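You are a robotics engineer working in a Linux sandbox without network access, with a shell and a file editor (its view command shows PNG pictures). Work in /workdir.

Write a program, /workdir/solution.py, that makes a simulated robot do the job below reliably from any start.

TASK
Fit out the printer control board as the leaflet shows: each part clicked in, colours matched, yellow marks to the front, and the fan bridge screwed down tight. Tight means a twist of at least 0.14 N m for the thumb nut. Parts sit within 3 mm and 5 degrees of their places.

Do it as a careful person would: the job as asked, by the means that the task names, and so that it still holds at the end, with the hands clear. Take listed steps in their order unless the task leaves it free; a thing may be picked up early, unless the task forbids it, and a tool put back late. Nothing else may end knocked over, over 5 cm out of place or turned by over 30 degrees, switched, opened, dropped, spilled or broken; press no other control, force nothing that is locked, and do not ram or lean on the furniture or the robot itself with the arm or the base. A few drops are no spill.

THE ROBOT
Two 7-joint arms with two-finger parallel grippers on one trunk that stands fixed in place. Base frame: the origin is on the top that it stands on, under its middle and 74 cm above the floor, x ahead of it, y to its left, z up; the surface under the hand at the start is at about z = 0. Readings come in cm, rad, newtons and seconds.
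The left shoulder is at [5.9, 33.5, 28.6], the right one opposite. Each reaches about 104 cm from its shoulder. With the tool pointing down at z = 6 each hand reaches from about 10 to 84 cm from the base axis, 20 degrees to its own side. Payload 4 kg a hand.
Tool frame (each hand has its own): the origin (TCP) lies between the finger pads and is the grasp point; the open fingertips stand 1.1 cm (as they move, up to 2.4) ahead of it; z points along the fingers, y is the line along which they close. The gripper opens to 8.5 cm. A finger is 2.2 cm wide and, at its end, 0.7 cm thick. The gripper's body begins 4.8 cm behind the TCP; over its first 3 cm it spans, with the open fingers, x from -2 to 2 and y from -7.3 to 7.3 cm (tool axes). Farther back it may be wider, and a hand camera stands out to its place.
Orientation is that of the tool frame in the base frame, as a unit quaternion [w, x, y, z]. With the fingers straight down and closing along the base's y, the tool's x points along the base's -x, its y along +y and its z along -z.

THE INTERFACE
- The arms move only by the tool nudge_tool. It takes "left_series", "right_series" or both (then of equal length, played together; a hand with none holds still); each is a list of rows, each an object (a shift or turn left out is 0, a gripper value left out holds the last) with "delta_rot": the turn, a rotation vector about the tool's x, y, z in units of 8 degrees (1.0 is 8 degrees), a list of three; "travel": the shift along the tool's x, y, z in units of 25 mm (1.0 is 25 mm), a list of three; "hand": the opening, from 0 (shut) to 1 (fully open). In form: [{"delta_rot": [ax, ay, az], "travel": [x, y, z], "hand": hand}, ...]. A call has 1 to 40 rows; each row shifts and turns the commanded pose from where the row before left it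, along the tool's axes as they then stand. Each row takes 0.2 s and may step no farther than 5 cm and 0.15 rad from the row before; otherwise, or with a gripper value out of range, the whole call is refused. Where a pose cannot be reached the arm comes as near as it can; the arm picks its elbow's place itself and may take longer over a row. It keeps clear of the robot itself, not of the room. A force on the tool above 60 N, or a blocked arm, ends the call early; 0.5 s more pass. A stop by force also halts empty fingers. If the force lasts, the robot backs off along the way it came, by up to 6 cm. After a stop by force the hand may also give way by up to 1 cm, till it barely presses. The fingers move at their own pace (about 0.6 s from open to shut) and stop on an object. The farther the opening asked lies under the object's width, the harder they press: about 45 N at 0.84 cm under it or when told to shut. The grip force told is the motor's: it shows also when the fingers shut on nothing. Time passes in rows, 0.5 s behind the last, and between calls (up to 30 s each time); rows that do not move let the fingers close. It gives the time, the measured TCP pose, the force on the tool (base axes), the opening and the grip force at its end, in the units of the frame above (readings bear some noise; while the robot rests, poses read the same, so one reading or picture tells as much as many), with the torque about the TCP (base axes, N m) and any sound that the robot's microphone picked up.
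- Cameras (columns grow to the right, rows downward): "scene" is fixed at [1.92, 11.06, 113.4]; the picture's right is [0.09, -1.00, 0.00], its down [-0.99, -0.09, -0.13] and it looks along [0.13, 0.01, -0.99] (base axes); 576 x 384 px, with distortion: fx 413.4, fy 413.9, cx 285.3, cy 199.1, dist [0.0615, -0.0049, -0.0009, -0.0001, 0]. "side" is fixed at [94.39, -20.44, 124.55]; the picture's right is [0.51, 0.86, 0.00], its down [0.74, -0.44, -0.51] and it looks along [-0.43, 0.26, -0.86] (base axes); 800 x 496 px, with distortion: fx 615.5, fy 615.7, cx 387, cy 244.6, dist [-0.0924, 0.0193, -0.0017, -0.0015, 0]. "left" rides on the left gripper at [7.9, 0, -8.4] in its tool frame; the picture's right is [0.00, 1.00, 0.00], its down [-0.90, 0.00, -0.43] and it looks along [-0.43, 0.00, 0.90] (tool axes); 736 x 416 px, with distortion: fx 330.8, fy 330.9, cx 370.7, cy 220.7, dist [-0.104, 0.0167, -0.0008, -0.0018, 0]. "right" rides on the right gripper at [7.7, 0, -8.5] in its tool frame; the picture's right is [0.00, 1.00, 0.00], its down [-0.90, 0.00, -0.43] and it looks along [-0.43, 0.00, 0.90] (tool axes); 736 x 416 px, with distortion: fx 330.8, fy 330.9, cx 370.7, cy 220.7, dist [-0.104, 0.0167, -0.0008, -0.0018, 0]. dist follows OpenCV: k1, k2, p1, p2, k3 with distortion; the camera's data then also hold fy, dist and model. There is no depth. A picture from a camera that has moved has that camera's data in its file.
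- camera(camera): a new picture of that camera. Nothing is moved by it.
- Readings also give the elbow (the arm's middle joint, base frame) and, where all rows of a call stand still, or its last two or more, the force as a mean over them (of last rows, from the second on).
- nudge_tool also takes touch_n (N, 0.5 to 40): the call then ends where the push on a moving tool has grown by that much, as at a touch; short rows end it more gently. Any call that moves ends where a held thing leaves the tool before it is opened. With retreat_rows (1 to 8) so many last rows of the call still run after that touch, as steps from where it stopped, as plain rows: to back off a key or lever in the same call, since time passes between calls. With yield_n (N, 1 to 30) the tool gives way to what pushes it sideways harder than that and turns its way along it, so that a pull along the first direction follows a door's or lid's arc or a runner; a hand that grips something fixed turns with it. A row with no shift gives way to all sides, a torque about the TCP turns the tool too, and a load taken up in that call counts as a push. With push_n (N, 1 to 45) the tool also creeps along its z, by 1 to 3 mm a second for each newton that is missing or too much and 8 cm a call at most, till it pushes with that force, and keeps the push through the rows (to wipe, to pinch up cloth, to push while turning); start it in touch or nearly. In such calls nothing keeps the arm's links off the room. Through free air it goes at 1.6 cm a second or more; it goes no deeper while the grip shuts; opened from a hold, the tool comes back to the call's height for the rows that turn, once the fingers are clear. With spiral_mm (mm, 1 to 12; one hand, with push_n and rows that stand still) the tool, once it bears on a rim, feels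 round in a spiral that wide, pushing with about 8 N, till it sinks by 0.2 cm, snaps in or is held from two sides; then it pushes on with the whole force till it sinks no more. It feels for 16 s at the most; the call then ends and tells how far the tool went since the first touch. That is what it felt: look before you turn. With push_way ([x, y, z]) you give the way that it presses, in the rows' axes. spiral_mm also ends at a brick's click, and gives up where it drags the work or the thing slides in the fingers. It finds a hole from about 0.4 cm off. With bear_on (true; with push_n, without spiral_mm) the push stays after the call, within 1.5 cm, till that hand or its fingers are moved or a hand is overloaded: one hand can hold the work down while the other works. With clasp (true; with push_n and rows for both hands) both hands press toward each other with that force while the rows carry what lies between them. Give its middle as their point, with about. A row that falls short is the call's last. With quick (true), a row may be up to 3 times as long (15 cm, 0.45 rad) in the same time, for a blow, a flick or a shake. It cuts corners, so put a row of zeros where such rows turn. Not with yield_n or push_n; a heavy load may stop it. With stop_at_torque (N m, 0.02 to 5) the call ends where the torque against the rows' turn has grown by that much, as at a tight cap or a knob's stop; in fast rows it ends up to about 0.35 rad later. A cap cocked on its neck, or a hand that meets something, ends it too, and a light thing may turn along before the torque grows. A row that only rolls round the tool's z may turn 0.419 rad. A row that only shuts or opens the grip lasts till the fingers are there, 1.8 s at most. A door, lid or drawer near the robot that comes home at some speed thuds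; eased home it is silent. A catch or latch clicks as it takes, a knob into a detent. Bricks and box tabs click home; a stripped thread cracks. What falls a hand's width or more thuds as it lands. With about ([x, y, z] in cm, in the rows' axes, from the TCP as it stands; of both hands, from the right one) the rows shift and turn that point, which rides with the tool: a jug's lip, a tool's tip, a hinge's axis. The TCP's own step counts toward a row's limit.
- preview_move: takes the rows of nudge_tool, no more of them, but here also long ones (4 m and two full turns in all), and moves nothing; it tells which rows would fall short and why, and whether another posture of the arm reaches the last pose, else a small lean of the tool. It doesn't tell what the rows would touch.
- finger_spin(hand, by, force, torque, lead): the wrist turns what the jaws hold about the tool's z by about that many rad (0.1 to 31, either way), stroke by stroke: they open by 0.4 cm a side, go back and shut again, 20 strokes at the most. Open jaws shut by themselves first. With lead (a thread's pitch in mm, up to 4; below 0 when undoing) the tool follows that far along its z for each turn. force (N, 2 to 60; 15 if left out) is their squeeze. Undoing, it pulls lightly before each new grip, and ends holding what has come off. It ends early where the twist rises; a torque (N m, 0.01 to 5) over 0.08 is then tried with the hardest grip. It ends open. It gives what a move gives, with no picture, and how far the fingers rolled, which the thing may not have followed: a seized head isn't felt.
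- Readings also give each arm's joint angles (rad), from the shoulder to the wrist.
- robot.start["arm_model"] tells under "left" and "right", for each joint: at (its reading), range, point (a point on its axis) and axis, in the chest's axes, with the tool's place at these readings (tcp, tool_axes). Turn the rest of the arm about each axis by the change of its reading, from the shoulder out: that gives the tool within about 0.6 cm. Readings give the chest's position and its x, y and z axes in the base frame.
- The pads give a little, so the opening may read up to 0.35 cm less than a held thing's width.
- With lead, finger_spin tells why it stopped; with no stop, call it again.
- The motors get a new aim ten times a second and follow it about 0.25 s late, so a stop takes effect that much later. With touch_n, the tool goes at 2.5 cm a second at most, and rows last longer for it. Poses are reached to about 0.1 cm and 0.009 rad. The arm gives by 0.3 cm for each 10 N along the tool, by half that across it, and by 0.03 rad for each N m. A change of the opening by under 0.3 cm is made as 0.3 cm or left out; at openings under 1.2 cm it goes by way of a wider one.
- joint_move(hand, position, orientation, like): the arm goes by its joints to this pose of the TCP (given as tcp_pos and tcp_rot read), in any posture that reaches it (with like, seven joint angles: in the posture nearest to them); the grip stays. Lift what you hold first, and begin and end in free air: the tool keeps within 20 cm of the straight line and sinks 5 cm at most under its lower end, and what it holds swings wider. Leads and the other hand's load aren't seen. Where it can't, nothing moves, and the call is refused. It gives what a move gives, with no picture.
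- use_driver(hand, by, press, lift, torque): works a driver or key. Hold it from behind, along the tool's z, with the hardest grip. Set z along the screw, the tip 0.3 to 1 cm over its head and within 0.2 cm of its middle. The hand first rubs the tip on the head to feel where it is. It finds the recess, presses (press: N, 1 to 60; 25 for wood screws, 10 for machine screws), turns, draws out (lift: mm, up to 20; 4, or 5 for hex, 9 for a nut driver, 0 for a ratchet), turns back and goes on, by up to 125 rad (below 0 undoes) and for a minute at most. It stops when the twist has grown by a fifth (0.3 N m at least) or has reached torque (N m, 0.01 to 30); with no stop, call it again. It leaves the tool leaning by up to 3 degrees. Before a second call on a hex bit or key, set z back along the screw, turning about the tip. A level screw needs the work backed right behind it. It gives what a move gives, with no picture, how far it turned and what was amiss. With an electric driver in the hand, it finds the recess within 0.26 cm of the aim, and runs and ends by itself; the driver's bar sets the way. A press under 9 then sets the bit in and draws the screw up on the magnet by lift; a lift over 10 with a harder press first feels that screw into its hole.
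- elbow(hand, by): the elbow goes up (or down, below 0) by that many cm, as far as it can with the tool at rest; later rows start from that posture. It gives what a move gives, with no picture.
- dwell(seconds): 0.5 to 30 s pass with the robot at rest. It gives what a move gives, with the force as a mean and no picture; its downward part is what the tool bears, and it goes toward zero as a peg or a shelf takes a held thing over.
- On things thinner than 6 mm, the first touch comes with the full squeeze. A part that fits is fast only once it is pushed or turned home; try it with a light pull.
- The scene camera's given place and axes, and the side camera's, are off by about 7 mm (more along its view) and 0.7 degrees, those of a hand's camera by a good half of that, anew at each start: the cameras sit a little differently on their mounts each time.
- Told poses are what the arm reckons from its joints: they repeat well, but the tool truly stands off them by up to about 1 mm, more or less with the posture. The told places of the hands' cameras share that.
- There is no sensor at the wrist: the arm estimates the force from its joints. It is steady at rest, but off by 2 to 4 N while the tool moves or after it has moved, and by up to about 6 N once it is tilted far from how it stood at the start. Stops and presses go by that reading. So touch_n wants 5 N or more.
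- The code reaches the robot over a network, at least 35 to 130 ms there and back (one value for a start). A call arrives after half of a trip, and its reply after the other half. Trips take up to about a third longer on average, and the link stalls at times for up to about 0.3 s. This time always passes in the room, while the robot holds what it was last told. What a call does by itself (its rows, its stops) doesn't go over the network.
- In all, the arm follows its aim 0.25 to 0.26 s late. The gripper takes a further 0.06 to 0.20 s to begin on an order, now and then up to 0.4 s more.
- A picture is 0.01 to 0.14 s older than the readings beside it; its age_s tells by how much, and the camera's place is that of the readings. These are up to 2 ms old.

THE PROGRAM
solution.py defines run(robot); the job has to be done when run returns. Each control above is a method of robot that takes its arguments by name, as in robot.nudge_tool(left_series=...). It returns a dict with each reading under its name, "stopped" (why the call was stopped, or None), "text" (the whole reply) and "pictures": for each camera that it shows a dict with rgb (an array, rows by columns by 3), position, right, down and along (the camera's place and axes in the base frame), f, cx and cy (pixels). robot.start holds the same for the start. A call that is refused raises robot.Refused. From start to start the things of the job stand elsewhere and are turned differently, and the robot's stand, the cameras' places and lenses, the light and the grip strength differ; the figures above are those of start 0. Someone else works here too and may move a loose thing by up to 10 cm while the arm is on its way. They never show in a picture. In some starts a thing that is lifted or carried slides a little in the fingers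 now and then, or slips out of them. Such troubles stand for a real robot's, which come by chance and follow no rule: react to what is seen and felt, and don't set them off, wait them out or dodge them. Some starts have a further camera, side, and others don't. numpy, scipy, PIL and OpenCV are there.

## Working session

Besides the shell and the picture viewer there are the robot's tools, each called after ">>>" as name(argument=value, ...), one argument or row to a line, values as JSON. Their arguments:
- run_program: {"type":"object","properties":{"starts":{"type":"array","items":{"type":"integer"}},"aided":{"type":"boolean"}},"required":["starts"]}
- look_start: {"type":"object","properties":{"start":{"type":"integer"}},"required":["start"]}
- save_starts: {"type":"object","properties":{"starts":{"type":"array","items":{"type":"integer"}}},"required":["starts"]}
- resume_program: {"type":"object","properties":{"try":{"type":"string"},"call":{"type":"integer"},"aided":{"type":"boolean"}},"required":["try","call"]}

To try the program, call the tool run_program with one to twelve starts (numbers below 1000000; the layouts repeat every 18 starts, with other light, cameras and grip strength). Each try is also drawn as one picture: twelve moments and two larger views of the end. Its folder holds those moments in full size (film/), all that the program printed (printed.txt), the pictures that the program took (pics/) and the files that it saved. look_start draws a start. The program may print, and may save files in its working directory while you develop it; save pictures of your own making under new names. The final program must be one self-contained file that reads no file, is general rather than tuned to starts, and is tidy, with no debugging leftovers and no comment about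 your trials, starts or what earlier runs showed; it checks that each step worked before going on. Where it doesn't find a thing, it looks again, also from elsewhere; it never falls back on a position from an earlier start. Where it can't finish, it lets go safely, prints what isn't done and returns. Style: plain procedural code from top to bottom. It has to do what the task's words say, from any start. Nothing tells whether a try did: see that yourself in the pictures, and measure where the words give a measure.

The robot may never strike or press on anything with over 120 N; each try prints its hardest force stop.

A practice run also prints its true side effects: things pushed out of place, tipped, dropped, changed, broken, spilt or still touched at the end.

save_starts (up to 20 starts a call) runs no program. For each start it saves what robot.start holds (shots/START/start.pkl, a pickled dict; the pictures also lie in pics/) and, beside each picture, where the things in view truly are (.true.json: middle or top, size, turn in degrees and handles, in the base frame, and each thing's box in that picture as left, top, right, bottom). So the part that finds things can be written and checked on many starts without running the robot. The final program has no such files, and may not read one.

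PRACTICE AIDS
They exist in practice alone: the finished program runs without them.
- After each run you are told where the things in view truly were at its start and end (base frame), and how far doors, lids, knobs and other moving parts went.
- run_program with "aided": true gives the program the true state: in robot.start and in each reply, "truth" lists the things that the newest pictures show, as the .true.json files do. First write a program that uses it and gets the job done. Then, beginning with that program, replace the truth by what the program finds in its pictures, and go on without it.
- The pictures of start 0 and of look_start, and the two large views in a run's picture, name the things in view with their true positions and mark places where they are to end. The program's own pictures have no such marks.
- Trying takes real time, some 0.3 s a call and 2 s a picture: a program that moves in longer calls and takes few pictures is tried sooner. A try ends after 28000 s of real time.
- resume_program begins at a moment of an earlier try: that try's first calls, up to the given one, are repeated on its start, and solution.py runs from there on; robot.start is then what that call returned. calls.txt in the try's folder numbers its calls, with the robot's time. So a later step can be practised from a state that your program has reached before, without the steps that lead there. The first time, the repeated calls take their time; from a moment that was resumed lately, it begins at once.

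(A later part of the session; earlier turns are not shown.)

```bash
cd /workdir/dev; cat src/35_scene.py src/40_arm.py src/42_cell.py
```

```text
HALF_TURN = np.arange(0, 180, 4) * DEG


def best_level_fit(thing, frames, views, known, lean=pose()):
    """Refine guesses for a thing that stands level by its edges. Gives the best and how well its edges agree."""
    fits = [(None, 0.0)]
    for frame in frames:
        showing = best_views(views, frame[:3, 3], known, 6)
        frame, matches = fit_edges(thing, frame @ lean, showing, (7, 4, 2, 2), 0.4,
                                   FLAT * [1, 1, 0, 0, 0, 0.1] + 1e-5, np.eye(3), known)
        fits.append((frame @ inverse(lean), edge_agreement(matches, frame, 150)))
    log("      level fits", [(f[0][:2, 3].round().tolist(), round(f[1], 2)) for f in fits[1:]])  #DBG
    return max(fits, key=lambda fit: fit[1])


def find_board(views, evidence_map):
    """The board's pose to about a centimetre, or None."""
    found = [(100, None)]
    for frame in stamp(layer(evidence_map, "board"), BOARD, "board", HALF_TURN, 3):
        frame = shift(z=BOARD_HEIGHT) @ frame
        score = scorer(BOARD, best_views(views, frame[:3, 3], [], 4), frame[:3, 3], 18, [])
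        frames, values = climb(score, np.array([frame, half_turned(frame)]), np.zeros(3), FLAT * [1, 1, 0, 0, 0, 0.05], 2)
        found.append((values[0], frames[0]))
    log("board", [round(f[0]) for f in found])  #DBG
    return max(found, key=lambda f: f[0])[1]


def find_leaflet(views, evidence_map, board):
    """The pose of the leaflet's foot, which stands behind the board and faces it."""
    front = shape([box("vague", 0, 4, 0, 0.5, 42, 8), box("open", 0, 14, 0, 0.5, 48, 12)])
    behind = np.abs(carry(inverse(board), GRID) - 25 * Y).max(2) < 40
    angles = np.arctan2(board[1, 0], board[0, 0]) + np.arange(-12, 13, 1.5) * DEG
    frames = stamp(np.clip(layer(evidence_map, "vague"), -1, 1) * behind, front, "vague", angles, 2)
    return best_level_fit(LEAFLET, [f @ shift(x) for f in frames for x in (-0.8, 0, 0.8)], views, [], LEAFLET_LEAN)


def locate_bridge(thing, views, evidence_map, known):
    """The best fit of the fan bridge, which may lie askew on something, or None."""
    middle, fits = middle_of(thing), []
    for frame in stamp(layer(evidence_map, "teal"), thing, "teal", HALF_TURN, 1):
        views = best_views(views, carry(frame, middle), known, 5)
        closeups = [evidence(view, carry(frame, middle), 13, known) for view in views]
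        starts = np.array([frame @ pose(turn(a * X), z * Z) for a in (-0.4, 0, 0.4) for z in (0.2, 1.4, 4)])
        frames = climb(lambda f: region_score(thing, f, closeups)[0], starts, middle, [0.5] * 3 + [0.1, 0.1, 0.05], 3)[0]
        frames = np.r_[frames, frames[:1] @ pose(turn(np.pi * X), 0.4 * Z)]
        fits += [judge(thing, *fit_edges(thing, f, views, (5, 3, 2, 2), 0.25, known=known), closeups) for f in frames]
    return max(fits, key=lambda fit: fit.value, default=None)


def find_rest(views, evidence_map, bridge, known):
    """The pose of the bridge's wooden rest: under the bridge if that lies level and raised, else near it; or None."""
    frames = [pose(turn(np.arctan2(bridge[1, 0], bridge[0, 0]) * Z), bridge[:3, 3] * [1, 1, 0])]
    under = bridge[2, 2] > 0.998 and abs(bridge[2, 3] - bounds(REST)[1][2]) < 0.25
    if not under:
        near = np.linalg.norm(GRID - bridge[:3, 3], axis=2) < 25
        frames += stamp(layer(evidence_map, "pale") * near, REST, "pale", HALF_TURN, 2)
    frame, agreement = best_level_fit(REST, [f @ shift(x) for f in frames for x in (-1.2, 0, 1.2)], views, known)
    log("rest", under, agreement, frame[:3, 3])  #DBG
    return frame if agreement > 0.15 else frames[0] if under else None


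def leftover(thing, frame, views, known):
    """The area close around a fitted part, in its own usual area, that neither it nor the known things explain."""
    centre, radius = carry(frame, middle_of(thing)), np.linalg.norm(np.subtract(*bounds(thing))) / 2 + 0.9
    areas = [np.clip(evidence(v, centre, radius, known + [(thing, frame)]).gain[:, VAGUE] - 0.5, 0, 1).mean() for v in views]
    return np.median(areas) * 4 * radius ** 2 / surface_of(thing)[2].sum(1).mean()


def worth(thing, fit, views, known):
    """How convincing a fit is as a whole; the real part gets about 2 or more, and it does not float."""
    floats = np.clip(1.5 - room_around(thing, fit.frame, known, True), 0, 1)
    return fit.amount * (0.3 + fit.edges) * max(0.0, 1 - leftover(thing, fit.frame, views, known)) * floats


def find_parts(parts, views, evidence_map, known):
    """Give each of the small parts the best fitting place at which none of the others fits better."""
    found = []
    for thing in {id(p.thing): p.thing for p in parts}.values():
        main = PAINT_NAMES[thing.paint[0]]
        plain = main in ("white", "navy", "black")
        level = np.maximum(layer(evidence_map, main, "black" if plain else main), 0)
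        level = cv2.GaussianBlur(level, (0, 0), 1.2) - 1.3 * cv2.GaussianBlur(level, (0, 0), 4)
        for cell in tops_of(level, 1.5, 12 if plain else 8):
            showing = best_views(views, GRID[cell], known, 3)
            guesses, closeups = search_part(thing, showing, GRID[cell], 0.8, known) if showing else ([], [])
            if guesses and judge(thing, guesses[0], [], closeups).colours > 0.35 and \
                    leftover(thing, guesses[0], showing, known) < 1.2:
                fit = polish(thing, guesses[0], showing, closeups, known)
                doubts = sum(np.linalg.norm(carry(fit.frame, middle_of(thing)) - place) < 1.5
                             for part in parts if part.thing is thing for place in part.ruled_out)
                found.append((worth(thing, fit, showing, known) * 0.6 ** doubts, thing, fit.frame))
    for value, thing, frame in sorted(found, key=lambda f: -f[0]):
        waiting = [p for p in parts if p.thing is thing and p.frame is None]
        taken = any(np.linalg.norm(centre_of(p) - carry(frame, middle_of(thing))) < 1.1
                    for p in parts if p.frame is not None)
        log("   candidate", [p.name for p in parts if p.thing is thing][0], value, carry(frame, middle_of(thing)), "" if waiting and not taken else "spare") if value > 1.5 and not taken else None  #DBG
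        if waiting and not taken and value > 1.5:
            waiting[0].frame = frame


def centre_of(part):
    return carry(part.frame, middle_of(part.thing))


def find_clutter(views, evidence_map, known):
    """Whatever else stands on the table, as columns as high as no view sees the table through them."""
    foreign = layer(evidence_map, "vague") > 0.5
    for thing, frame in known:
        foreign[foreign] = distance_to(thing, carry(inverse(frame), GRID[foreign])) > 1.2
    heights = np.zeros(foreign.shape, np.float32)
    if foreign.any():
        columns = GRID[foreign][:, None] + np.outer(np.arange(0, 28, 1.5), Z)
        solid = np.ones(columns.shape[:2], bool)
        for view in views:
            pixel, depth = project(view, columns)
            odds = paint_odds(sample(view.image, pixel) * view.gain)
            solid &= ~(in_picture(view, pixel, depth, 1) & (odds[..., WOOD] > 2 * odds[..., VAGUE]))
        heights[foreign] = 1.5 * solid.cumprod(1).sum(1)
    heights *= cv2.morphologyEx(np.sign(heights), cv2.MORPH_OPEN, np.ones((3, 3)))
    heights, places = cv2.dilate(heights, np.ones((3, 3)))[1::3, 1::3], GRID[1::3, 1::3]
    count, labels = cv2.connectedComponents((heights > 0).astype(np.uint8))
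    return [(shape([box("vague", x, y, 0, height + 0.8, 1.5, 1.5)
                    for (x, y, _), height in zip(places[labels == k], heights[labels == k])]), pose())
            for k in range(1, count)]


# ---------------------------------------------------------------- the arms

FULL_GAP = 8.5
ARM_BALLS = [(1, 1, 3, 0.0, 7.0)] + [(1, 1, 3, t, 6.3) for t in (0.12, 0.24, 0.36, 0.48)] + \
    [(2, 1, 3, t, 6.0) for t in (0.6, 0.73, 0.86)] + [(3, 3, 5, 0.0, 7.2)] + \
    [(3, 3, 5, t, 5.6) for t in (0.17, 0.33)] + [(4, 3, 5, t, 4.9) for t in (0.47, 0.6, 0.73, 0.86)] + \
    [(5, 5, 6, 0.0, 5.9), (5, 5, 6, 0.25, 5.2), (5, 5, 6, 0.5, 4.4), (6, 5, 6, 0.75, 4.4)]
UPPER_ARM, WRIST = 7, 15
HAND_BALLS = np.array([(0, 0, -14.8, 4.4), (0, 0, -12, 4.4), (0, 1.9, -8.3, 2.9), (0, -1.9, -8.3, 2.9),
                       (0, 0, -6.2, 2.3), (8.1, 0, -9.6, 2.6), (5.4, 0, -11, 1.5), (-4.1, 0, -9, 2.1),
                       (-4.1, 0, -10.9, 2.1)] + [(5.5, y, -14.8, 2.6) for y in (-3, -1, 1, 3)])


def make_hand(name, start):
    model = start["arm_model"][name]
    chest = pose(np.array(start["chest axes"], float).T, np.array(start["chest position"], float))
    points = carry(chest, np.array(model["point"], float))
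    link, first, last, share, radius = (np.array(column) for column in zip(*ARM_BALLS))
    tool_axes = Rotation.from_matrix(np.array(model["tool_axes"], float).T).as_matrix()
    return Record(name=name, axes=unit(np.array(model["axis"], float)) @ chest[:3, :3].T, points=points,
                  at=np.array(model["at"], float), limits=np.array(model["range"], float).T,
                  home=chest @ pose(tool_axes, np.array(model["tcp"], float)), side=np.sign(points[0, 1]),
                  ball_link=link, ball_radius=radius,
                  ball_home=points[first] + share[:, None] * (points[last] - points[first]),
                  mount=np.zeros(6), gains=[], held=None)


def link_frames(hand, joints):
    rots = turn(hand.axes * (joints - hand.at)[..., None])
    steps = pose(rots, hand.points - (rots @ hand.points[..., None])[..., 0])
    return np.stack(list(itertools.accumulate(np.swapaxes(steps, 0, 1), np.matmul)), 1)


def tool_at(hand, joints):
    return link_frames(hand, np.atleast_2d(joints))[:, 6] @ hand.home


def strain(hand, joints):
    """How near each joint is to an end of its range: 0 when far, -1 or 1 at the lower or upper end."""
    zone = np.array([0.8, 0.5, 0.8, 0.4, 0.8, 0.4, 0.6])
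    return np.clip(1 - (hand.limits[1] - joints) / zone, 0, 2) - np.clip(1 - (joints - hand.limits[0]) / zone, 0, 2)


def solve_arm(hand, targets, seeds, rounds=12, wrap=False):
    """Joint angles near the seeds that put the tool at the targets, and whether they do."""
    joints = np.array(seeds, float)
    for step in range(rounds + 1):
        frames = link_frames(hand, joints)
        tool = frames[:, 6] @ hand.home
        error = np.c_[(targets[:, :3, 3] - tool[:, :3, 3]) / 30,
                      turn_vector(targets[:, :3, :3] @ np.swapaxes(tool[:, :3, :3], 1, 2))]
        size = np.linalg.norm(error, axis=1, keepdims=True)
        if step == rounds:
            return joints, (size[:, 0] < 0.004) & (np.abs(strain(hand, joints)).max(1) < 0.85)
        axes = (frames[..., :3, :3] @ hand.axes[..., None])[..., 0]
        points = (frames[..., :3, :3] @ hand.points[..., None])[..., 0] + frames[..., :3, 3]
        slope = np.concatenate([np.cross(axes, tool[:, None, :3, 3] - points) / 30, axes], 2)
        ease = -0.2 * strain(hand, joints) * (step < rounds - 3)
        want = error * np.minimum(1, 0.8 / (size + 1e-9)) - (ease[:, None] @ slope)[:, 0]
        square = np.swapaxes(slope, 1, 2) @ slope + (1e-4 + 0.03 * np.minimum(size, 1))[..., None] * np.eye(6)
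        joints = joints + ease + (slope @ np.linalg.solve(square, want[..., None]))[..., 0]
        if wrap:
            joints[:, ::2] = (joints[:, ::2] + np.pi) % (2 * np.pi) - np.pi
        joints[:, 1::2] = np.clip(joints[:, 1::2], *hand.limits[:, 1::2])


def postures(hand, targets, kinds=4):
    """Several postures for each target: the target's index and the joint angles of each."""
    if not hasattr(hand, "seeds"):
        random = np.random.default_rng(0)
        seeds = random.uniform([-2.6, -0.5, -1.6, 0.3, -2.2, -1.9, 0], [2.6, 1.5, 1.6, 2.5, 2.2, 1.9, 0], (30000, 7))
        frames = link_frames(hand, seeds)
        hand.seeds = seeds[carry(frames[:, 2], hand.points[3:4])[:, 0, 2] > 45]
        hand.seed_tools = tool_at(hand, hand.seeds)
    keys = [np.c_[t[:, :3, 3] - 31 * t[:, :3, 2], 25 * t[:, :3, 2]] for t in (targets, hand.seed_tools)]
    apart = (keys[1] ** 2).sum(1) - 2 * keys[0] @ keys[1].T + 25 * (hand.seeds[:, [2, 4]] ** 2).sum(1)
    nearest = np.argpartition(apart, kinds - 1, axis=1)[:, :kinds - 1]
    seeds = np.concatenate([np.tile(hand.joints, (len(targets), 1, 1)), hand.seeds[nearest]], 1).reshape(-1, 7)
    index = np.repeat(np.arange(len(targets)), kinds)
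    rest = np.swapaxes(tool_at(hand, seeds)[:, :3, :3], 1, 2) @ targets[index, :3, :3]
    roll = np.arctan2(rest[:, 1, 0] - rest[:, 0, 1], rest[:, 0, 0] + rest[:, 1, 1])
    seeds[:, 6] += roll * np.sign(hand.axes[6] @ hand.home[:3, 2])
    joints, reached = solve_arm(hand, targets[index], seeds, 16, wrap=True)
    return index[reached], joints[reached]


def hand_balls(gap, held=None):
    """Balls (x, y, z, radius) in the tool's frame that cover the hand and what it holds."""
    tip, face = finger_tip(gap), gap / 2
    finger = [(x, face + 0.35, tip - 0.35 - 0.6 * k, 0.35) for x in (-0.75, -0.25, 0.25, 0.75) for k in range(6)]
    finger += [(x, face + y, tip, 0) for x in (-1.1, -0.37, 0.37, 1.1) for y in (0, 0.7)]
    finger += [(x, face + 0.95, tip - 1.0 - 0.7 * k, 0.4) for x in (-0.38, 0.38) for k in range(4)]
    finger += [(x, face + y, tip - z, r) for x in (-0.7, 0.7)
               for y, z, r in ((0.9, 4.5, 1.1), (2.3, 4.9, 1.1), (0.3, 6.5, 1.4))]
    finger += [(0, (face + 2.6) * (1 - t) + 5.6 * t, (tip - 5) * (1 - t) - 6.8 * t, 1.9) for t in (0.35, 0.7, 1)]
    balls = [HAND_BALLS, finger, np.array(finger) * [1, -1, 1, 1]]
    if held is not None:
        thing, in_hand = held
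        balls.append(np.c_[carry(in_hand, hull_points(thing)), np.full(len(hull_points(thing)), 0.05)])
    return np.concatenate(balls)


def hull_points(thing):
    """A few points spread over the thing's edges."""
    if "hull" not in thing.cache:
        solid, place, _ = edge_points(thing, 50 * X, 0.25)
        points = thing.middle[solid] + thing.half[solid] * place
        chosen = list(np.unique((points @ sphere_points(40).T).argmax(0)))
        apart = np.linalg.norm(points[:, None] - points[chosen], axis=2).min(1)
        while apart.max() > 0.5 and len(chosen) < 70:
            chosen.append(apart.argmax())
            apart = np.minimum(apart, np.linalg.norm(points - points[chosen[-1]], axis=1))
        thing.cache["hull"] = points[chosen]
    return thing.cache["hull"]


def load_of(hand):
    return None if hand.held is None else (hand.held.thing, hand.held.in_hand)


def arm_balls(hand, joints, balls):
    """Middles (postures x balls x 3) and radii of the balls that cover the arm, then the hand."""
    frames = link_frames(hand, np.atleast_2d(joints))
    links = frames[:, hand.ball_link]
    middles = (links[..., :3, :3] @ hand.ball_home[..., None])[..., 0] + links[..., :3, 3]
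    return (np.concatenate([middles, carry(frames[:, 6] @ hand.home, balls[:, :3])], 1),
            np.r_[hand.ball_radius, balls[:, 3]])


def room_clearance(things, middles, radii, table=True, limit=4.0):
    """The least distance (up to the limit) from each set of balls to the table and the things."""
    flat, flat_radii = middles.reshape(-1, 3), np.tile(radii, len(middles))
    least = np.minimum(flat[:, 2] - flat_radii, limit) if table else np.full(len(flat), limit)
    x, y, z = np.ascontiguousarray(flat.T)
    for thing, frame in things:
        low, high = bounds(thing)
        centre, half = carry(frame, (low + high) / 2), np.abs(frame[:3, :3]) @ (high - low) / 2
        outside = np.maximum(np.maximum(np.abs(x - centre[0]) - half[0], np.abs(y - centre[1]) - half[1]),
                             np.abs(z - centre[2]) - half[2])
        near = np.flatnonzero(outside - flat_radii < least)
        if len(near):
            apart = distance_to(thing, (flat[near] - frame[:3, 3]) @ frame[:3, :3])
            least[near] = np.minimum(least[near], apart - flat_radii[near])
    return least.reshape(len(middles), len(radii)).min(1)


def ball_clearance(middles, radii, others, other_radii):
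    """The least distance between two sets of balls, set by set."""
    a, b = middles.astype(np.float32), others.astype(np.float32)
    square = (a * a).sum(2)[:, :, None] + (b * b).sum(2)[:, None] - 2 * a @ np.swapaxes(b, 1, 2)
    return (np.sqrt(np.maximum(square, 0)) - (radii[:, None] + other_radii).astype(np.float32)).min((1, 2))


def arm_clearance(hand, joints, balls, things, other_arm=None):
    middles, radii = arm_balls(hand, joints, balls)
    own_foot = hand.points[0] + np.outer([-12, -8, -4, 0, 4, 8], Z)
    other_foot = own_foot * [1, -1, 1]
    least = np.minimum.reduce([
        room_clearance(things, middles[:, 2:], radii[2:]),
        ball_clearance(middles[:, WRIST:], radii[WRIST:], middles[:, :UPPER_ARM], radii[:UPPER_ARM]),
        ball_clearance(middles[:, WRIST:], radii[WRIST:], own_foot[None], np.full(6, 4.9)),
        ball_clearance(middles, radii, other_foot[None], np.linspace(4.9, 9, 6))])
    if other_arm is not None:
        least = np.minimum(least, ball_clearance(middles, radii, *other_arm))
    return least


def arm_shapes(hand):
    """Rods that stand for an arm's links where they hide things from a camera."""
    frames = link_frames(hand, hand.joints[None])[0]
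    chain = [carry(frames[k], hand.points[k]) for k in (1, 3, 5)] + [carry(hand.tool, -12 * Z)]
    return [(shape([rod("vague", 0, 0, -4, np.linalg.norm(b - a) + 4, width)]), pose(turn_onto(Z, unit(b - a)), a))
            for a, b, width in zip(chain, chain[1:], (12, 10.5, 9))]


def make_parts():
    """The parts in the leaflet's order, each with its place on the board and the turns that leave it the same."""
    same = np.eye(4)[None]
    either_way = pose(yaws(2))
    rows = [(colour + " stepper driver", driver_shape(colour), (x, 3.8, SOCKET_TOP), same)
            for colour, x in DRIVER_PLACES.items()]
    rows += [("relay", relay_shape(), (3.0, -0.8, SOCKET_TOP), same),
             ("processor module", processor_shape(), (-1.4, -2.2, SOCKET_TOP), same),
             ("red fuse", fuse_shape("red"), (-7.2, -0.8, SOCKET_TOP), either_way),
             ("blue fuse", fuse_shape("blue"), (-7.2, -4.4, SOCKET_TOP), either_way),
             ("orange terminal block", terminal_shape("orange", 1.51), (7.8, -4.8, 1.0), same),
             ("green terminal block", terminal_shape("green", 2.03), (3.4, -4.8, 1.0), same)]
    spacer, nut, any_way = spacer_shape(), nut_shape(), pose(yaws(8))
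    either_end = np.r_[any_way, any_way @ pose(turn(np.pi * X), 3.4 * Z)]
    rows += [(name + " spacer", spacer, (x, 3.8, 0), either_end) for name, x in (("left", -9.2), ("right", 9.2))]
    rows += [("fan bridge", bridge_shape(), (0, 3.8, 3.4), either_way)]
    rows += [(name + " thumb nut", nut, (x, 3.8, 3.8), any_way) for name, x in (("left", -9.2), ("right", 9.2))]
    return [Record(name=name, thing=thing, place=shift(*place), turns=turns, frame=None, fitted=False,
                   last_place=None, ruled_out=[], failed_grips=[], misses=0, tries=0)
            for name, thing, place, turns in rows]


def make_cell(robot):
    """All that is known about the robot and the table. Until it has been seen, the table counts as piled high."""
    hands = [make_hand(name, robot.start) for name in ("left", "right")]
    trunk = [rod("vague", 0, 0, 0, 5, 10), box("vague", -2, 0, 5, 11, 19, 6.4)]
    for hand in hands:
        trunk += [rod("vague", *hand.points[0, :2], 0, 18, 9.4),
                  box("vague", hand.points[0, 0] - 4, hand.points[0, 1], 0, 10, 4, 6)]
    unseen = shape([box("vague", 58, 0, 0, 26.5, 70, 200), box("vague", 0, 80, 0, 26.5, 50, 56),
                    box("vague", 0, 0, 0, 7, 50, 200)])
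    mast = shape([box("vague", 0, 0, 0, 130, 6.5, 4)]), pose(turn(-12.3 * DEG * Y), (0, 0, 9))
    cell = Record(robot=robot, hands=hands, parts=make_parts(), furniture={"trunk": (shape(trunk), pose()), "mast": mast},
                  clutter=[(unseen, pose())], table=(np.full(2, 100.0), pose()), clicks=0, setbacks=0,
                  random=np.random.default_rng(0))
    note_readings(cell, robot.start)
    for hand in hands:
        hand.camera = inverse(hand.tool) @ make_view(robot.start["pictures"][hand.name], hand.mount).told
    return cell
```

```bash
cd /workdir/dev; cat src/41_moves.py src/50_look.py
```

```text
# ---------------------------------------------------------------- moving

class Slipped(Exception):
    """A held part has left the fingers."""


def note_readings(cell, reply):
    for hand in cell.hands:
        if hand.name + "_tcp_pos" in reply:
            w, x, y, z = reply[hand.name + "_tcp_rot"]
            hand.tool = pose(Rotation.from_quat([x, y, z, w]).as_matrix(), np.array(reply[hand.name + "_tcp_pos"]))
            hand.joints = np.array(reply[hand.name + "_joint angles"], float)
            hand.gap = reply[hand.name + "_finger_gap"]
            hand.force = np.array(reply[hand.name + "_contact_force"], float)
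    log_reply(cell, reply)  #DBG
    cell.clicks += any(sound in str(reply.get("heard")) for sound in ("snap", "click"))
    for hand in cell.hands:
        if hand.held is not None and hand.gap < 0.12:
            forget(hand.held, hand.tool[:3, 3] * [1, 1, 0])
            hand.held = None
            raise Slipped
    return reply


def forget(part, last_place):
    part.frame, part.last_place, part.failed_grips = None, last_place, []


def rows_through(start, poses, step=4.8, sweep=0.145):
    """Rows that lead the tool from a pose through others, in steps no longer than given."""
    rows = []
    for end in poses:
        change = inverse(start) @ end
        vector = turn_vector(change[:3, :3])
        count = int(np.ceil(max(np.linalg.norm(change[:3, 3]) / step, np.linalg.norm(vector) / sweep, 1e-6)))
        for k in range(count):
            rows.append({"travel": (change[:3, 3] @ turn(vector * k / count) / count / 2.5).tolist(),
                         "delta_rot": (vector / count / (8 * DEG)).tolist()})
        start = end
    return rows


def play(cell, hand, rows, **options):
    """Send rows to one arm, 40 at a time, till they are done or a call is stopped."""
    for first in range(0, len(rows), 40):
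        reply = note_readings(cell, cell.robot.nudge_tool(**{hand.name + "_series": rows[first:first + 40]}, **options))
        if reply["stopped"]:
            if hand.held is not None:
                note_readings(cell, cell.robot.dwell(seconds=0.6))
            break
    return reply


def slide(cell, hand, *poses, step=2.5, **options):
    """Move the tool along straight lines through the poses and let it come to rest."""
    return play(cell, hand, rows_through(hand.tool, poses, step) + [{}, {}], **options)


def settle(cell, hand, target):
    """Take out what is left between the tool and its target after a move."""
    for _ in range(2):
        if not is_near(hand.tool, target, 0.07, 0.006):
            slide(cell, hand, target)


def set_gap(cell, hand, gap):
    return play(cell, hand, [{"hand": float(np.clip(gap / FULL_GAP, 0, 1))}])


def other_of(cell, hand):
    return cell.hands[hand is cell.hands[0]]


def arm_now(hand):
    return arm_balls(hand, hand.joints, hand_balls(hand.gap, load_of(hand)))


def known_things(cell, without=None):
    """The furniture and every part that is not in a hand, as (thing, pose) pairs."""
    return list(cell.furniture.values()) + [(p.thing, p.frame) for p in cell.parts if p.frame is not None
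                                            and p is not without and all(h.held is not p for h in cell.hands)]


def obstacles(cell, without=None):
    return [(t, f) for t, f in known_things(cell, without) if bounds(t)[1][2] > 0.1] + cell.clutter


def fill_path(waypoints, step=0.05):
    pieces = [np.linspace(a, b, int(np.abs(b - a).max() / step) + 2)[1:] for a, b in zip(waypoints, waypoints[1:])]
    return np.concatenate([[waypoints[0]]] + pieces)


def path_is_clear(hand, path, balls, things, other_arm, at_ends, margin):
    """Whether a path keeps its distance, which may shrink only close to its ends."""
    moved = np.r_[0, np.cumsum(np.abs(np.diff(path, axis=0)).max(1))] * 2 * margin
    needed = np.minimum(margin, np.minimum(at_ends[0] + moved, at_ends[1] + moved[-1] - moved) - 0.3)
    return all((arm_clearance(hand, path[2::every], balls, things, other_arm) >= needed[2::every]).all()
               for every in (6, 1) if len(path) > 2)


def way_out(hand, joints, balls, things, other_arm):
    """Postures that lead step by step from a tight one to where there is more room."""
    steps = [joints]
    for length in (2, 3, 5, 7):
        tools = pose(at=length * sphere_points(30)) @ tool_at(hand, steps[-1])
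        moved, reached = solve_arm(hand, tools, np.tile(steps[-1], (len(tools), 1)), 7)
        room = arm_clearance(hand, moved, balls, things, other_arm) + 0.1 * tools[:, 2, 3]
        if reached.any():
            steps.append(moved[reached][room[reached].argmax()])
    return steps[1:]


def overhang(cell, hand, joints):
    """A charge for postures that reach out past the table's edges, where the room is not known."""
    middles, radii = arm_balls(hand, joints, np.array([(0, 0, -3, 7.0)]))
    return (np.maximum(radii - within_table(cell.table, middles) - 8, 0).max(1) / 5) ** 2


def route_cost(cell, hand, route):
    return np.linalg.norm(np.diff(route, axis=0), axis=1).sum() + 0.3 * overhang(cell, hand, fill_path(route, 0.3)).max()


def plan_path(cell, hand, goal, balls, things, other_arm):
    """Waypoints in joint space from the present posture to the goal, or None."""
    ends = np.array([hand.joints, goal])
    tools, at_ends = tool_at(hand, ends), arm_clearance(hand, ends, balls, things, other_arm)
    if at_ends[1] < 0:
        return None
    stages, random = [[[], []]], np.random.default_rng(1)
    for back, up in ((0, 6), (5, 5), (4, 14), (6, 26)):
        raised = pose(at=up * Z) @ tools @ shift(z=-back)
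        joints, reached = solve_arm(hand, raised, ends)
        stages.append([[joints[k]] if reached[k] else stages[-1][k] for k in (0, 1)])
    for margin in (2.0, 1.0):
        routes = [a[0] + b[1] for a, b in itertools.product(stages, stages)]
        for _ in range(40):
            stage = stages[random.integers(len(stages))]
            middle = ends.mean(0) * [1, 0.5, 1, 0.8, 1, 1, 1] + random.normal(0, 0.45, 7)
            routes.append(stage[0] + [np.clip(middle, hand.limits[0] + 0.2, hand.limits[1] - 0.2)] + stage[1])
        routes = {np.array(route).tobytes(): np.array([ends[0]] + route + [goal]) for route in routes}
        for route in sorted(routes.values(), key=lambda r: route_cost(cell, hand, r)):
            if path_is_clear(hand, fill_path(route), balls, things, other_arm, at_ends, margin):
                return route
        out, into = (way_out(hand, end, balls, things, other_arm) for end in ends)
        stages = [[out, into[::-1]]] + [[out, stage[1]] for stage in stages[:2]] + [[s[0], into[::-1]] for s in stages[:2]]
    return None


def thin_out(tools):
    """The fewest of the poses that can follow each other as single rows."""
    kept = [0]
    for k in range(2, len(tools)):
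        change = inverse(tools[kept[-1]]) @ tools[k]
        if np.linalg.norm(change[:3, 3]) > 4.8 or angle_between(change[:3, :3], np.eye(3)) > 0.145:
            kept.append(k - 1)
    return tools[kept[1:] + [len(tools) - 1]]


def rows_fall_short(cell, hand, poses):
    poses = np.asarray(poses)[np.unique(np.linspace(0, len(poses) - 1, 40).round().astype(int))]
    reply = cell.robot.preview_move(**{hand.name + "_series": rows_through(hand.tool, poses, 400, 3)})
    if "short" in reply["text"]: log("preview", reply["text"][:260])  #DBG
    return "short" in reply["text"]


def follow(cell, hand, route, target, onward=()):
    """Drive along a route in joint space to the target: by rows where they get there, else by joints."""
    start, tools = hand.tool, thin_out(tool_at(hand, fill_path(route, 0.01)))
    tools[-1] = target
    if not rows_fall_short(cell, hand, list(tools) + list(onward)):
        reply = slide(cell, hand, *tools, step=4.9)
    else:
        for joints in fill_path(route, 1.2)[1:]:
            tool = tool_at(hand, joints)[0]
            x, y, z, w = Rotation.from_matrix(tool[:3, :3]).as_quat()
            try:
                reply = note_readings(cell, cell.robot.joint_move(
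                    hand=hand.name, position=tool[:3, 3].tolist(), orientation=[w, x, y, z], like=joints.tolist()))
            except cell.robot.Refused as refusal:
                log("joint_move refused", refusal)  #DBG
                return False
            if reply["stopped"]:
                break
    if reply["stopped"] and hand.held is None:
        shy_away(cell, hand, np.concatenate([[start], tools]))
    return not reply["stopped"] and is_near(hand.tool, target, 0.6, 0.05)


def shy_away(cell, hand, tools):
    """After meeting something unknown on the way: go back a bit, and keep away from there from now on."""
    stop = np.linalg.norm(tools[:, :3, 3] - hand.tool[:3, 3], axis=1).argmin()
    ahead = carry(tools[min(stop + 1, len(tools) - 1)], -5 * Z)
    cell.clutter.append((shape([rod("vague", *ahead[:2], 0, ahead[2], 8)]), pose()))
    slide(cell, hand, *tools[max(stop - 4, 0):max(stop, 1)][::-1])


def is_near(a, b, distance, angle):
    return np.linalg.norm(a[:3, 3] - b[:3, 3]) < distance and angle_between(a[:3, :3], b[:3, :3]) < angle


def effort(cell, hand, joints):
    """Roughly the seconds that it takes to get into postures, plus charges for strained joints and for overhang."""
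    away = np.abs(joints - hand.joints) * [2.2, 2.2, 2.0, 1.8, 1.6, 1.4, 1.3]
    return np.linalg.norm(away, axis=-1) + 3 * (strain(hand, joints) ** 2).sum(-1) + overhang(cell, hand, joints)


def make_way(cell, hand, sweep):
    """Move an idle arm as clear as may be of the balls that the other arm will sweep through; whether it can move."""
    balls, things = hand_balls(hand.gap, load_of(hand)), obstacles(cell)
    here = hand.tool[:3, 3]
    places = [here + [x, hand.side * y, z] for x in (-10, 0, 10) for y in (0, 12, 25) for z in (6, 16)]
    places += [(x, hand.side * y, 30) for x, y in ((40, 25), (40, 45), (30, 65), (10, 75), (-15, 70))]
    rolls = [turn(a * Z) @ DOWN for a in np.arange(4) * np.pi / 2] + [hand.tool[:3, :3]]
    targets = np.array([pose(rot, np.array(place, float)) for place in places for rot in rolls])
    index, joints = postures(hand, targets, 2)
    middles, radii = arm_balls(hand, joints, balls)
    movable = (radii > 2) & (np.arange(len(radii)) > 2)
    apart = ball_clearance(middles[:, movable], radii[movable], *sweep)
    costs = effort(cell, hand, joints) + 5 * np.maximum(6 - apart, 0)
    free = (k for k in np.argsort(costs) if arm_clearance(hand, joints[k], balls, things)[0] > 3.5)
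    for k in itertools.islice(free, 5):
        route = plan_path(cell, hand, joints[k], balls, things, arm_now(other_of(cell, hand)))
        if route is not None and follow(cell, hand, route, targets[index[k]]):
            return True
    return False


def way_home(hand):
    """Balls that cover about the space through which an arm gets back to its own side."""
    middles, radii = arm_balls(hand, hand.joints, HAND_BALLS)
    return np.concatenate([middles + hand.side * y * Y for y in range(0, 50, 10)], 1), np.tile(radii, 5)


def go(cell, hand, joints, target, onward=(), may_shoo=True):
    """Bring the tool to the target in the given posture; the other arm makes way if it has to."""
    other = other_of(cell, hand)
    balls, things = hand_balls(hand.gap, load_of(hand)), obstacles(cell)
    route = plan_path(cell, hand, joints, balls, things, None if may_shoo else arm_now(other))
    if route is None:
        log("      no route", hand.name, may_shoo, arm_clearance(hand, np.array([hand.joints, joints]), balls, things))  #DBG
        return False
    if may_shoo:
        beyond = solve_arm(hand, np.array(onward), np.tile(joints, (len(onward), 1)))[0] if len(onward) else []
        middles, radii = arm_balls(hand, fill_path(list(route) + list(beyond), 0.12), balls)
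        sweep = middles[:, radii > 1].reshape(1, -1, 3), np.tile(radii[radii > 1] + 2.0, len(middles))
        if ball_clearance(*arm_now(other), *sweep)[0] < 2:
            if not make_way(cell, other, sweep) and make_way(cell, hand, way_home(other)):
                make_way(cell, other, sweep)
            route = plan_path(cell, hand, joints, balls, things, arm_now(other))
            if route is None: log("      no route after making way", hand.name)  #DBG
    return route is not None and follow(cell, hand, route, target, onward)


def go_near(cell, hand, target, may_shoo=True):
    """Go to a target close by without changing the kind of posture."""
    joints, reached = solve_arm(hand, target[None], hand.joints[None])
    return reached[0] and go(cell, hand, joints[0], target, may_shoo=may_shoo)


def reaches(hand, poses, things, balls, least=0.0):
    """Postures for runs of tool poses (runs x poses) that go through without the arm touching anything.

    Gives the index of the run and the posture at its first pose for each."""
    if not len(poses):
        return np.zeros(0, int), np.zeros((0, 7))
    index, joints = postures(hand, poses[:, 0])
    good, onward = np.ones(len(index), bool), joints
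    for k in range(poses.shape[1] if len(index) else 0):
        if k:
            onward, reached = solve_arm(hand, poses[index, k], onward, 7)
            good &= reached
        good &= arm_clearance(hand, onward, balls, things) > least
    return index[good], joints[good]


def go_to_best(cell, options, may_shoo=True):
    """Go to the cheapest of (hand, targets, costs) options that is in reach. Gives the hand and target."""
    choices, things = [], obstacles(cell)
    for hand, targets, costs in options:
        index, joints = postures(hand, targets)
        if len(index):
            clear = arm_clearance(hand, joints, hand_balls(hand.gap, load_of(hand)), things) > 1.0
            totals = np.broadcast_to(costs, len(targets))[index] + effort(cell, hand, joints)
            choices += [(totals[k], hand, joints[k], targets[index[k]]) for k in np.flatnonzero(clear)]
    for _, hand, joints, target in sorted(choices, key=lambda c: c[0])[:8]:
        if go(cell, hand, joints, target, may_shoo=may_shoo):
            return hand, target
        if len(obstacles(cell)) != len(things):
            break
    return None, None


# ---------------------------------------------------------------- looking

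SURVEY = [(38, 16), (13, 16), (16, 52), (46, 50), (36, 36)]
SECOND_SURVEY = [(26, 2), (4, 14), (6, 48), (28, 58), (54, 32), (24, 26)]


def take_view(cell, hand):
    view = make_view(note_readings(cell, cell.robot.camera(camera=hand.name))["pictures"][hand.name], hand.mount)
    usual = np.median(hand.gains, 0) if hand.gains else table_gain(view.image, np.ones(3) / 255, 0.2)
    view.gain, other = table_gain(view.image, usual, 0.09), other_of(cell, hand)
    hand.gains.append(view.gain)
    view.tool = hand.tool = view.told @ inverse(hand.camera)
    view.hand = hand.name
    view.hiders = [(finger_shape(h.gap), h.tool) for h in (hand, other)] + arm_shapes(hand)[:2] + arm_shapes(other)
    view.gap = hand.gap; view.tag = getattr(cell, "tag", None); dump("view", dict(packview(view), truth=getattr(cell, "truth", None)))  #DBG
    return view


def aim_camera(hand, point, distance, rots):
    """Tool poses with the given orientations that put a point on the camera's axis."""
    return pose(rots, point - (rots @ (hand.camera[:3, 3] + distance * hand.camera[:3, 2])))


def leaning(rolls, leans):
    """Orientations of a tool that points down, turned about the vertical and leaning about its own y."""
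    return np.array([turn(roll * Z) @ DOWN @ turn(lean * Y) for roll in rolls for lean in leans])


def survey(cell, spots):
    """Pictures from high above the spots, each hand on its own side."""
    views = []
    cell.tag = "survey"  #DBG
    for hand in cell.hands:
        for x, y in spots:
            targets = aim_camera(hand, np.array([x, hand.side * y, 0.0]), 42, leaning([0, np.pi], [25 * DEG]))
            go_to_best(cell, [(hand, targets, 0)])
            views.append(take_view(cell, hand))
    return views


def map_of(cell, views, margin=-1.0):
    return table_map(views, known_things(cell)) * (within_table(cell.table, GRID) > margin)[..., None]


def inspect_board(cell, board):
    """Close pictures of the board from three sides with each hand."""
    views = []
    cell.tag = "board"  #DBG
    for hand in cell.hands:
        for roll, lean in ((0, 0), (90, 15), (-90, -5)):
            rolls = np.arctan2(board[1, 1], board[0, 1]) + roll * DEG + np.array([0, 0.3, -0.3])
            if go_to_best(cell, [(hand, aim_camera(hand, board[:3, 3], 21, leaning(rolls, [lean * DEG])), [0, 1, 1])])[0]:
                views.append(take_view(cell, hand))
    return views


def find_furniture(cell, views):
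    """Add the leaflet, the parts holder, the fan bridge and its rest to what is known."""
    foot, agreement = find_leaflet(views, map_of(cell, views, 0.0), cell.board)
    cell.furniture.update(leaflet=(LEAFLET, foot @ LEAFLET_LEAN), foot=(LEAFLET_FOOT, foot), edge=beyond_table(cell.table))
    evidence_map = map_of(cell, views, 0.0)
    log("leaflet", agreement, foot[:3, 3])  #DBG
    off_leaflet = distance_to(LEAFLET_FOOT, carry(inverse(foot), GRID.reshape(-1, 3))).reshape(GRID.shape[:2]) > 3
    frames = stamp(layer(evidence_map, "white") * off_leaflet, HOLDER, "white", HALF_TURN, 3)
    frame, agreement = best_level_fit(HOLDER, frames + [half_turned(f) for f in frames], views, known_things(cell))
    if agreement > 0.3:
        cell.furniture["holder"] = HOLDER, frame
    log("holder", agreement, frame[:3, 3])  #DBG
    bridge = part_named(cell, "fan bridge")
    fit = locate_bridge(bridge.thing, views, evidence_map, known_things(cell))
    if fit and fit.colours > 1:
        bridge.frame = fit.frame
        frame = find_rest(views, evidence_map, fit.frame, known_things(cell))
        if frame is not None:
            cell.furniture["rest"] = REST, frame
        log("bridge", fit.colours, fit.edges, fit.frame[:3, 3])  #DBG


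def part_named(cell, name):
    return next(part for part in cell.parts if part.name == name)


def find_missing(cell, views):
    """Look in the views for every part whose place is not known."""
    evidence_map, bridge = map_of(cell, views), part_named(cell, "fan bridge")
    if bridge.frame is None:
        fit = locate_bridge(bridge.thing, views, evidence_map, known_things(cell))
        bridge.frame = fit.frame if fit and fit.colours > 1 else None
    find_parts([p for p in cell.parts if p.frame is None and p is not bridge], views, evidence_map, known_things(cell))


def note_clutter(cell, views):
    cell.clutter = find_clutter(views, map_of(cell, views, 2.0), known_things(cell))
    log("clutter", [np.r_[bounds(t)[0][:2], bounds(t)[1]].round().astype(int).tolist() for t, _ in cell.clutter])  #DBG


def study_table(cell):
    """Find the board and all else on the table, and set the cameras right. False if there is no board."""
    views = []
    for spots in (SURVEY, SECOND_SURVEY):
        views += survey(cell, spots)
        evidence_map = table_map(views, known_things(cell))
        cell.table = table_outline(evidence_map)
        board = find_board(views, evidence_map * (within_table(cell.table, GRID) > 0)[..., None])
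        if board is not None:
            break
    else:
        return False
    cell.furniture["board"] = BOARD, board
    note_clutter(cell, views)
    foot = find_leaflet(views, evidence_map, board)[0]
    cell.clutter += [(LEAFLET, foot @ shift(y=-2) @ LEAFLET_LEAN), (LEAFLET_FOOT, foot)]
    cell.board = calibrate(cell.hands, views + inspect_board(cell, board), board)
    cell.furniture["board"] = BOARD, cell.board
    find_furniture(cell, views)
    find_missing(cell, views)
    if any(part.frame is None for part in cell.parts):
        views += survey(cell, SECOND_SURVEY)
        find_missing(cell, views)
    note_clutter(cell, views)
    return True


def look_at(cell, point, distances):
    """Two close views of a point, taken side by side, and the hand that took them.

    The more setbacks there have been, the more it varies from where it looks."""
    options, things = [], obstacles(cell)
    for hand in cell.hands:
        balls = hand_balls(hand.gap)
        for distance, charge in zip(distances, (0, 4, 8)):
            targets = aim_camera(hand, point, distance, leaning(np.arange(8) * np.pi / 4, np.array([0, 15, -15]) * DEG))
            free = np.minimum(*(room_clearance(things, carry(targets @ shift(y=y), balls[:, :3]), balls[:, 3])
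                                for y in (-5.5, 5.5))) > 1.5
            if free.any():
                costs = charge + (hand.side * point[1] < -5) * 3 + cell.random.uniform(0, cell.setbacks, free.sum())
                options.append((hand, targets[free] @ shift(y=-5.5), costs))
    hand, target = go_to_best(cell, options)
    if hand is None:
        return None, []
    views = [take_view(cell, hand)]
    for step in (shift(y=11), shift(y=-7, z=-3), shift(x=6, z=-3)):
        if len(views) == 1 and go_near(cell, hand, target @ step):
            views.append(take_view(cell, hand))
    return hand, views


def search_for(cell, part):
    """Look for a part that is not where it was: around that place first, then all over the table."""
    log("   search", part.name, part.last_place)  #DBG
    views = []
    if part.last_place is not None:
        views += look_at(cell, part.last_place, (28, 35, 42))[1]
    if views and is_nut(part):
        loose = shift(z=THREAD) @ seats(cell, part)[0]
        fit = locate_part(part.thing, views, carry(loose, middle_of(part.thing)), 0.5, known_things(cell), loose)
        log("   on stud?", fit.colours, fit.edges, (fit.frame - loose)[:3, 3])  #DBG
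        if is_convincing(fit):
            part.frame = fit.frame
            return
    for spots in ([], SURVEY, SECOND_SURVEY):
        views += survey(cell, spots)
        if views:
            find_missing(cell, views)
        if part.frame is not None:
            return
```

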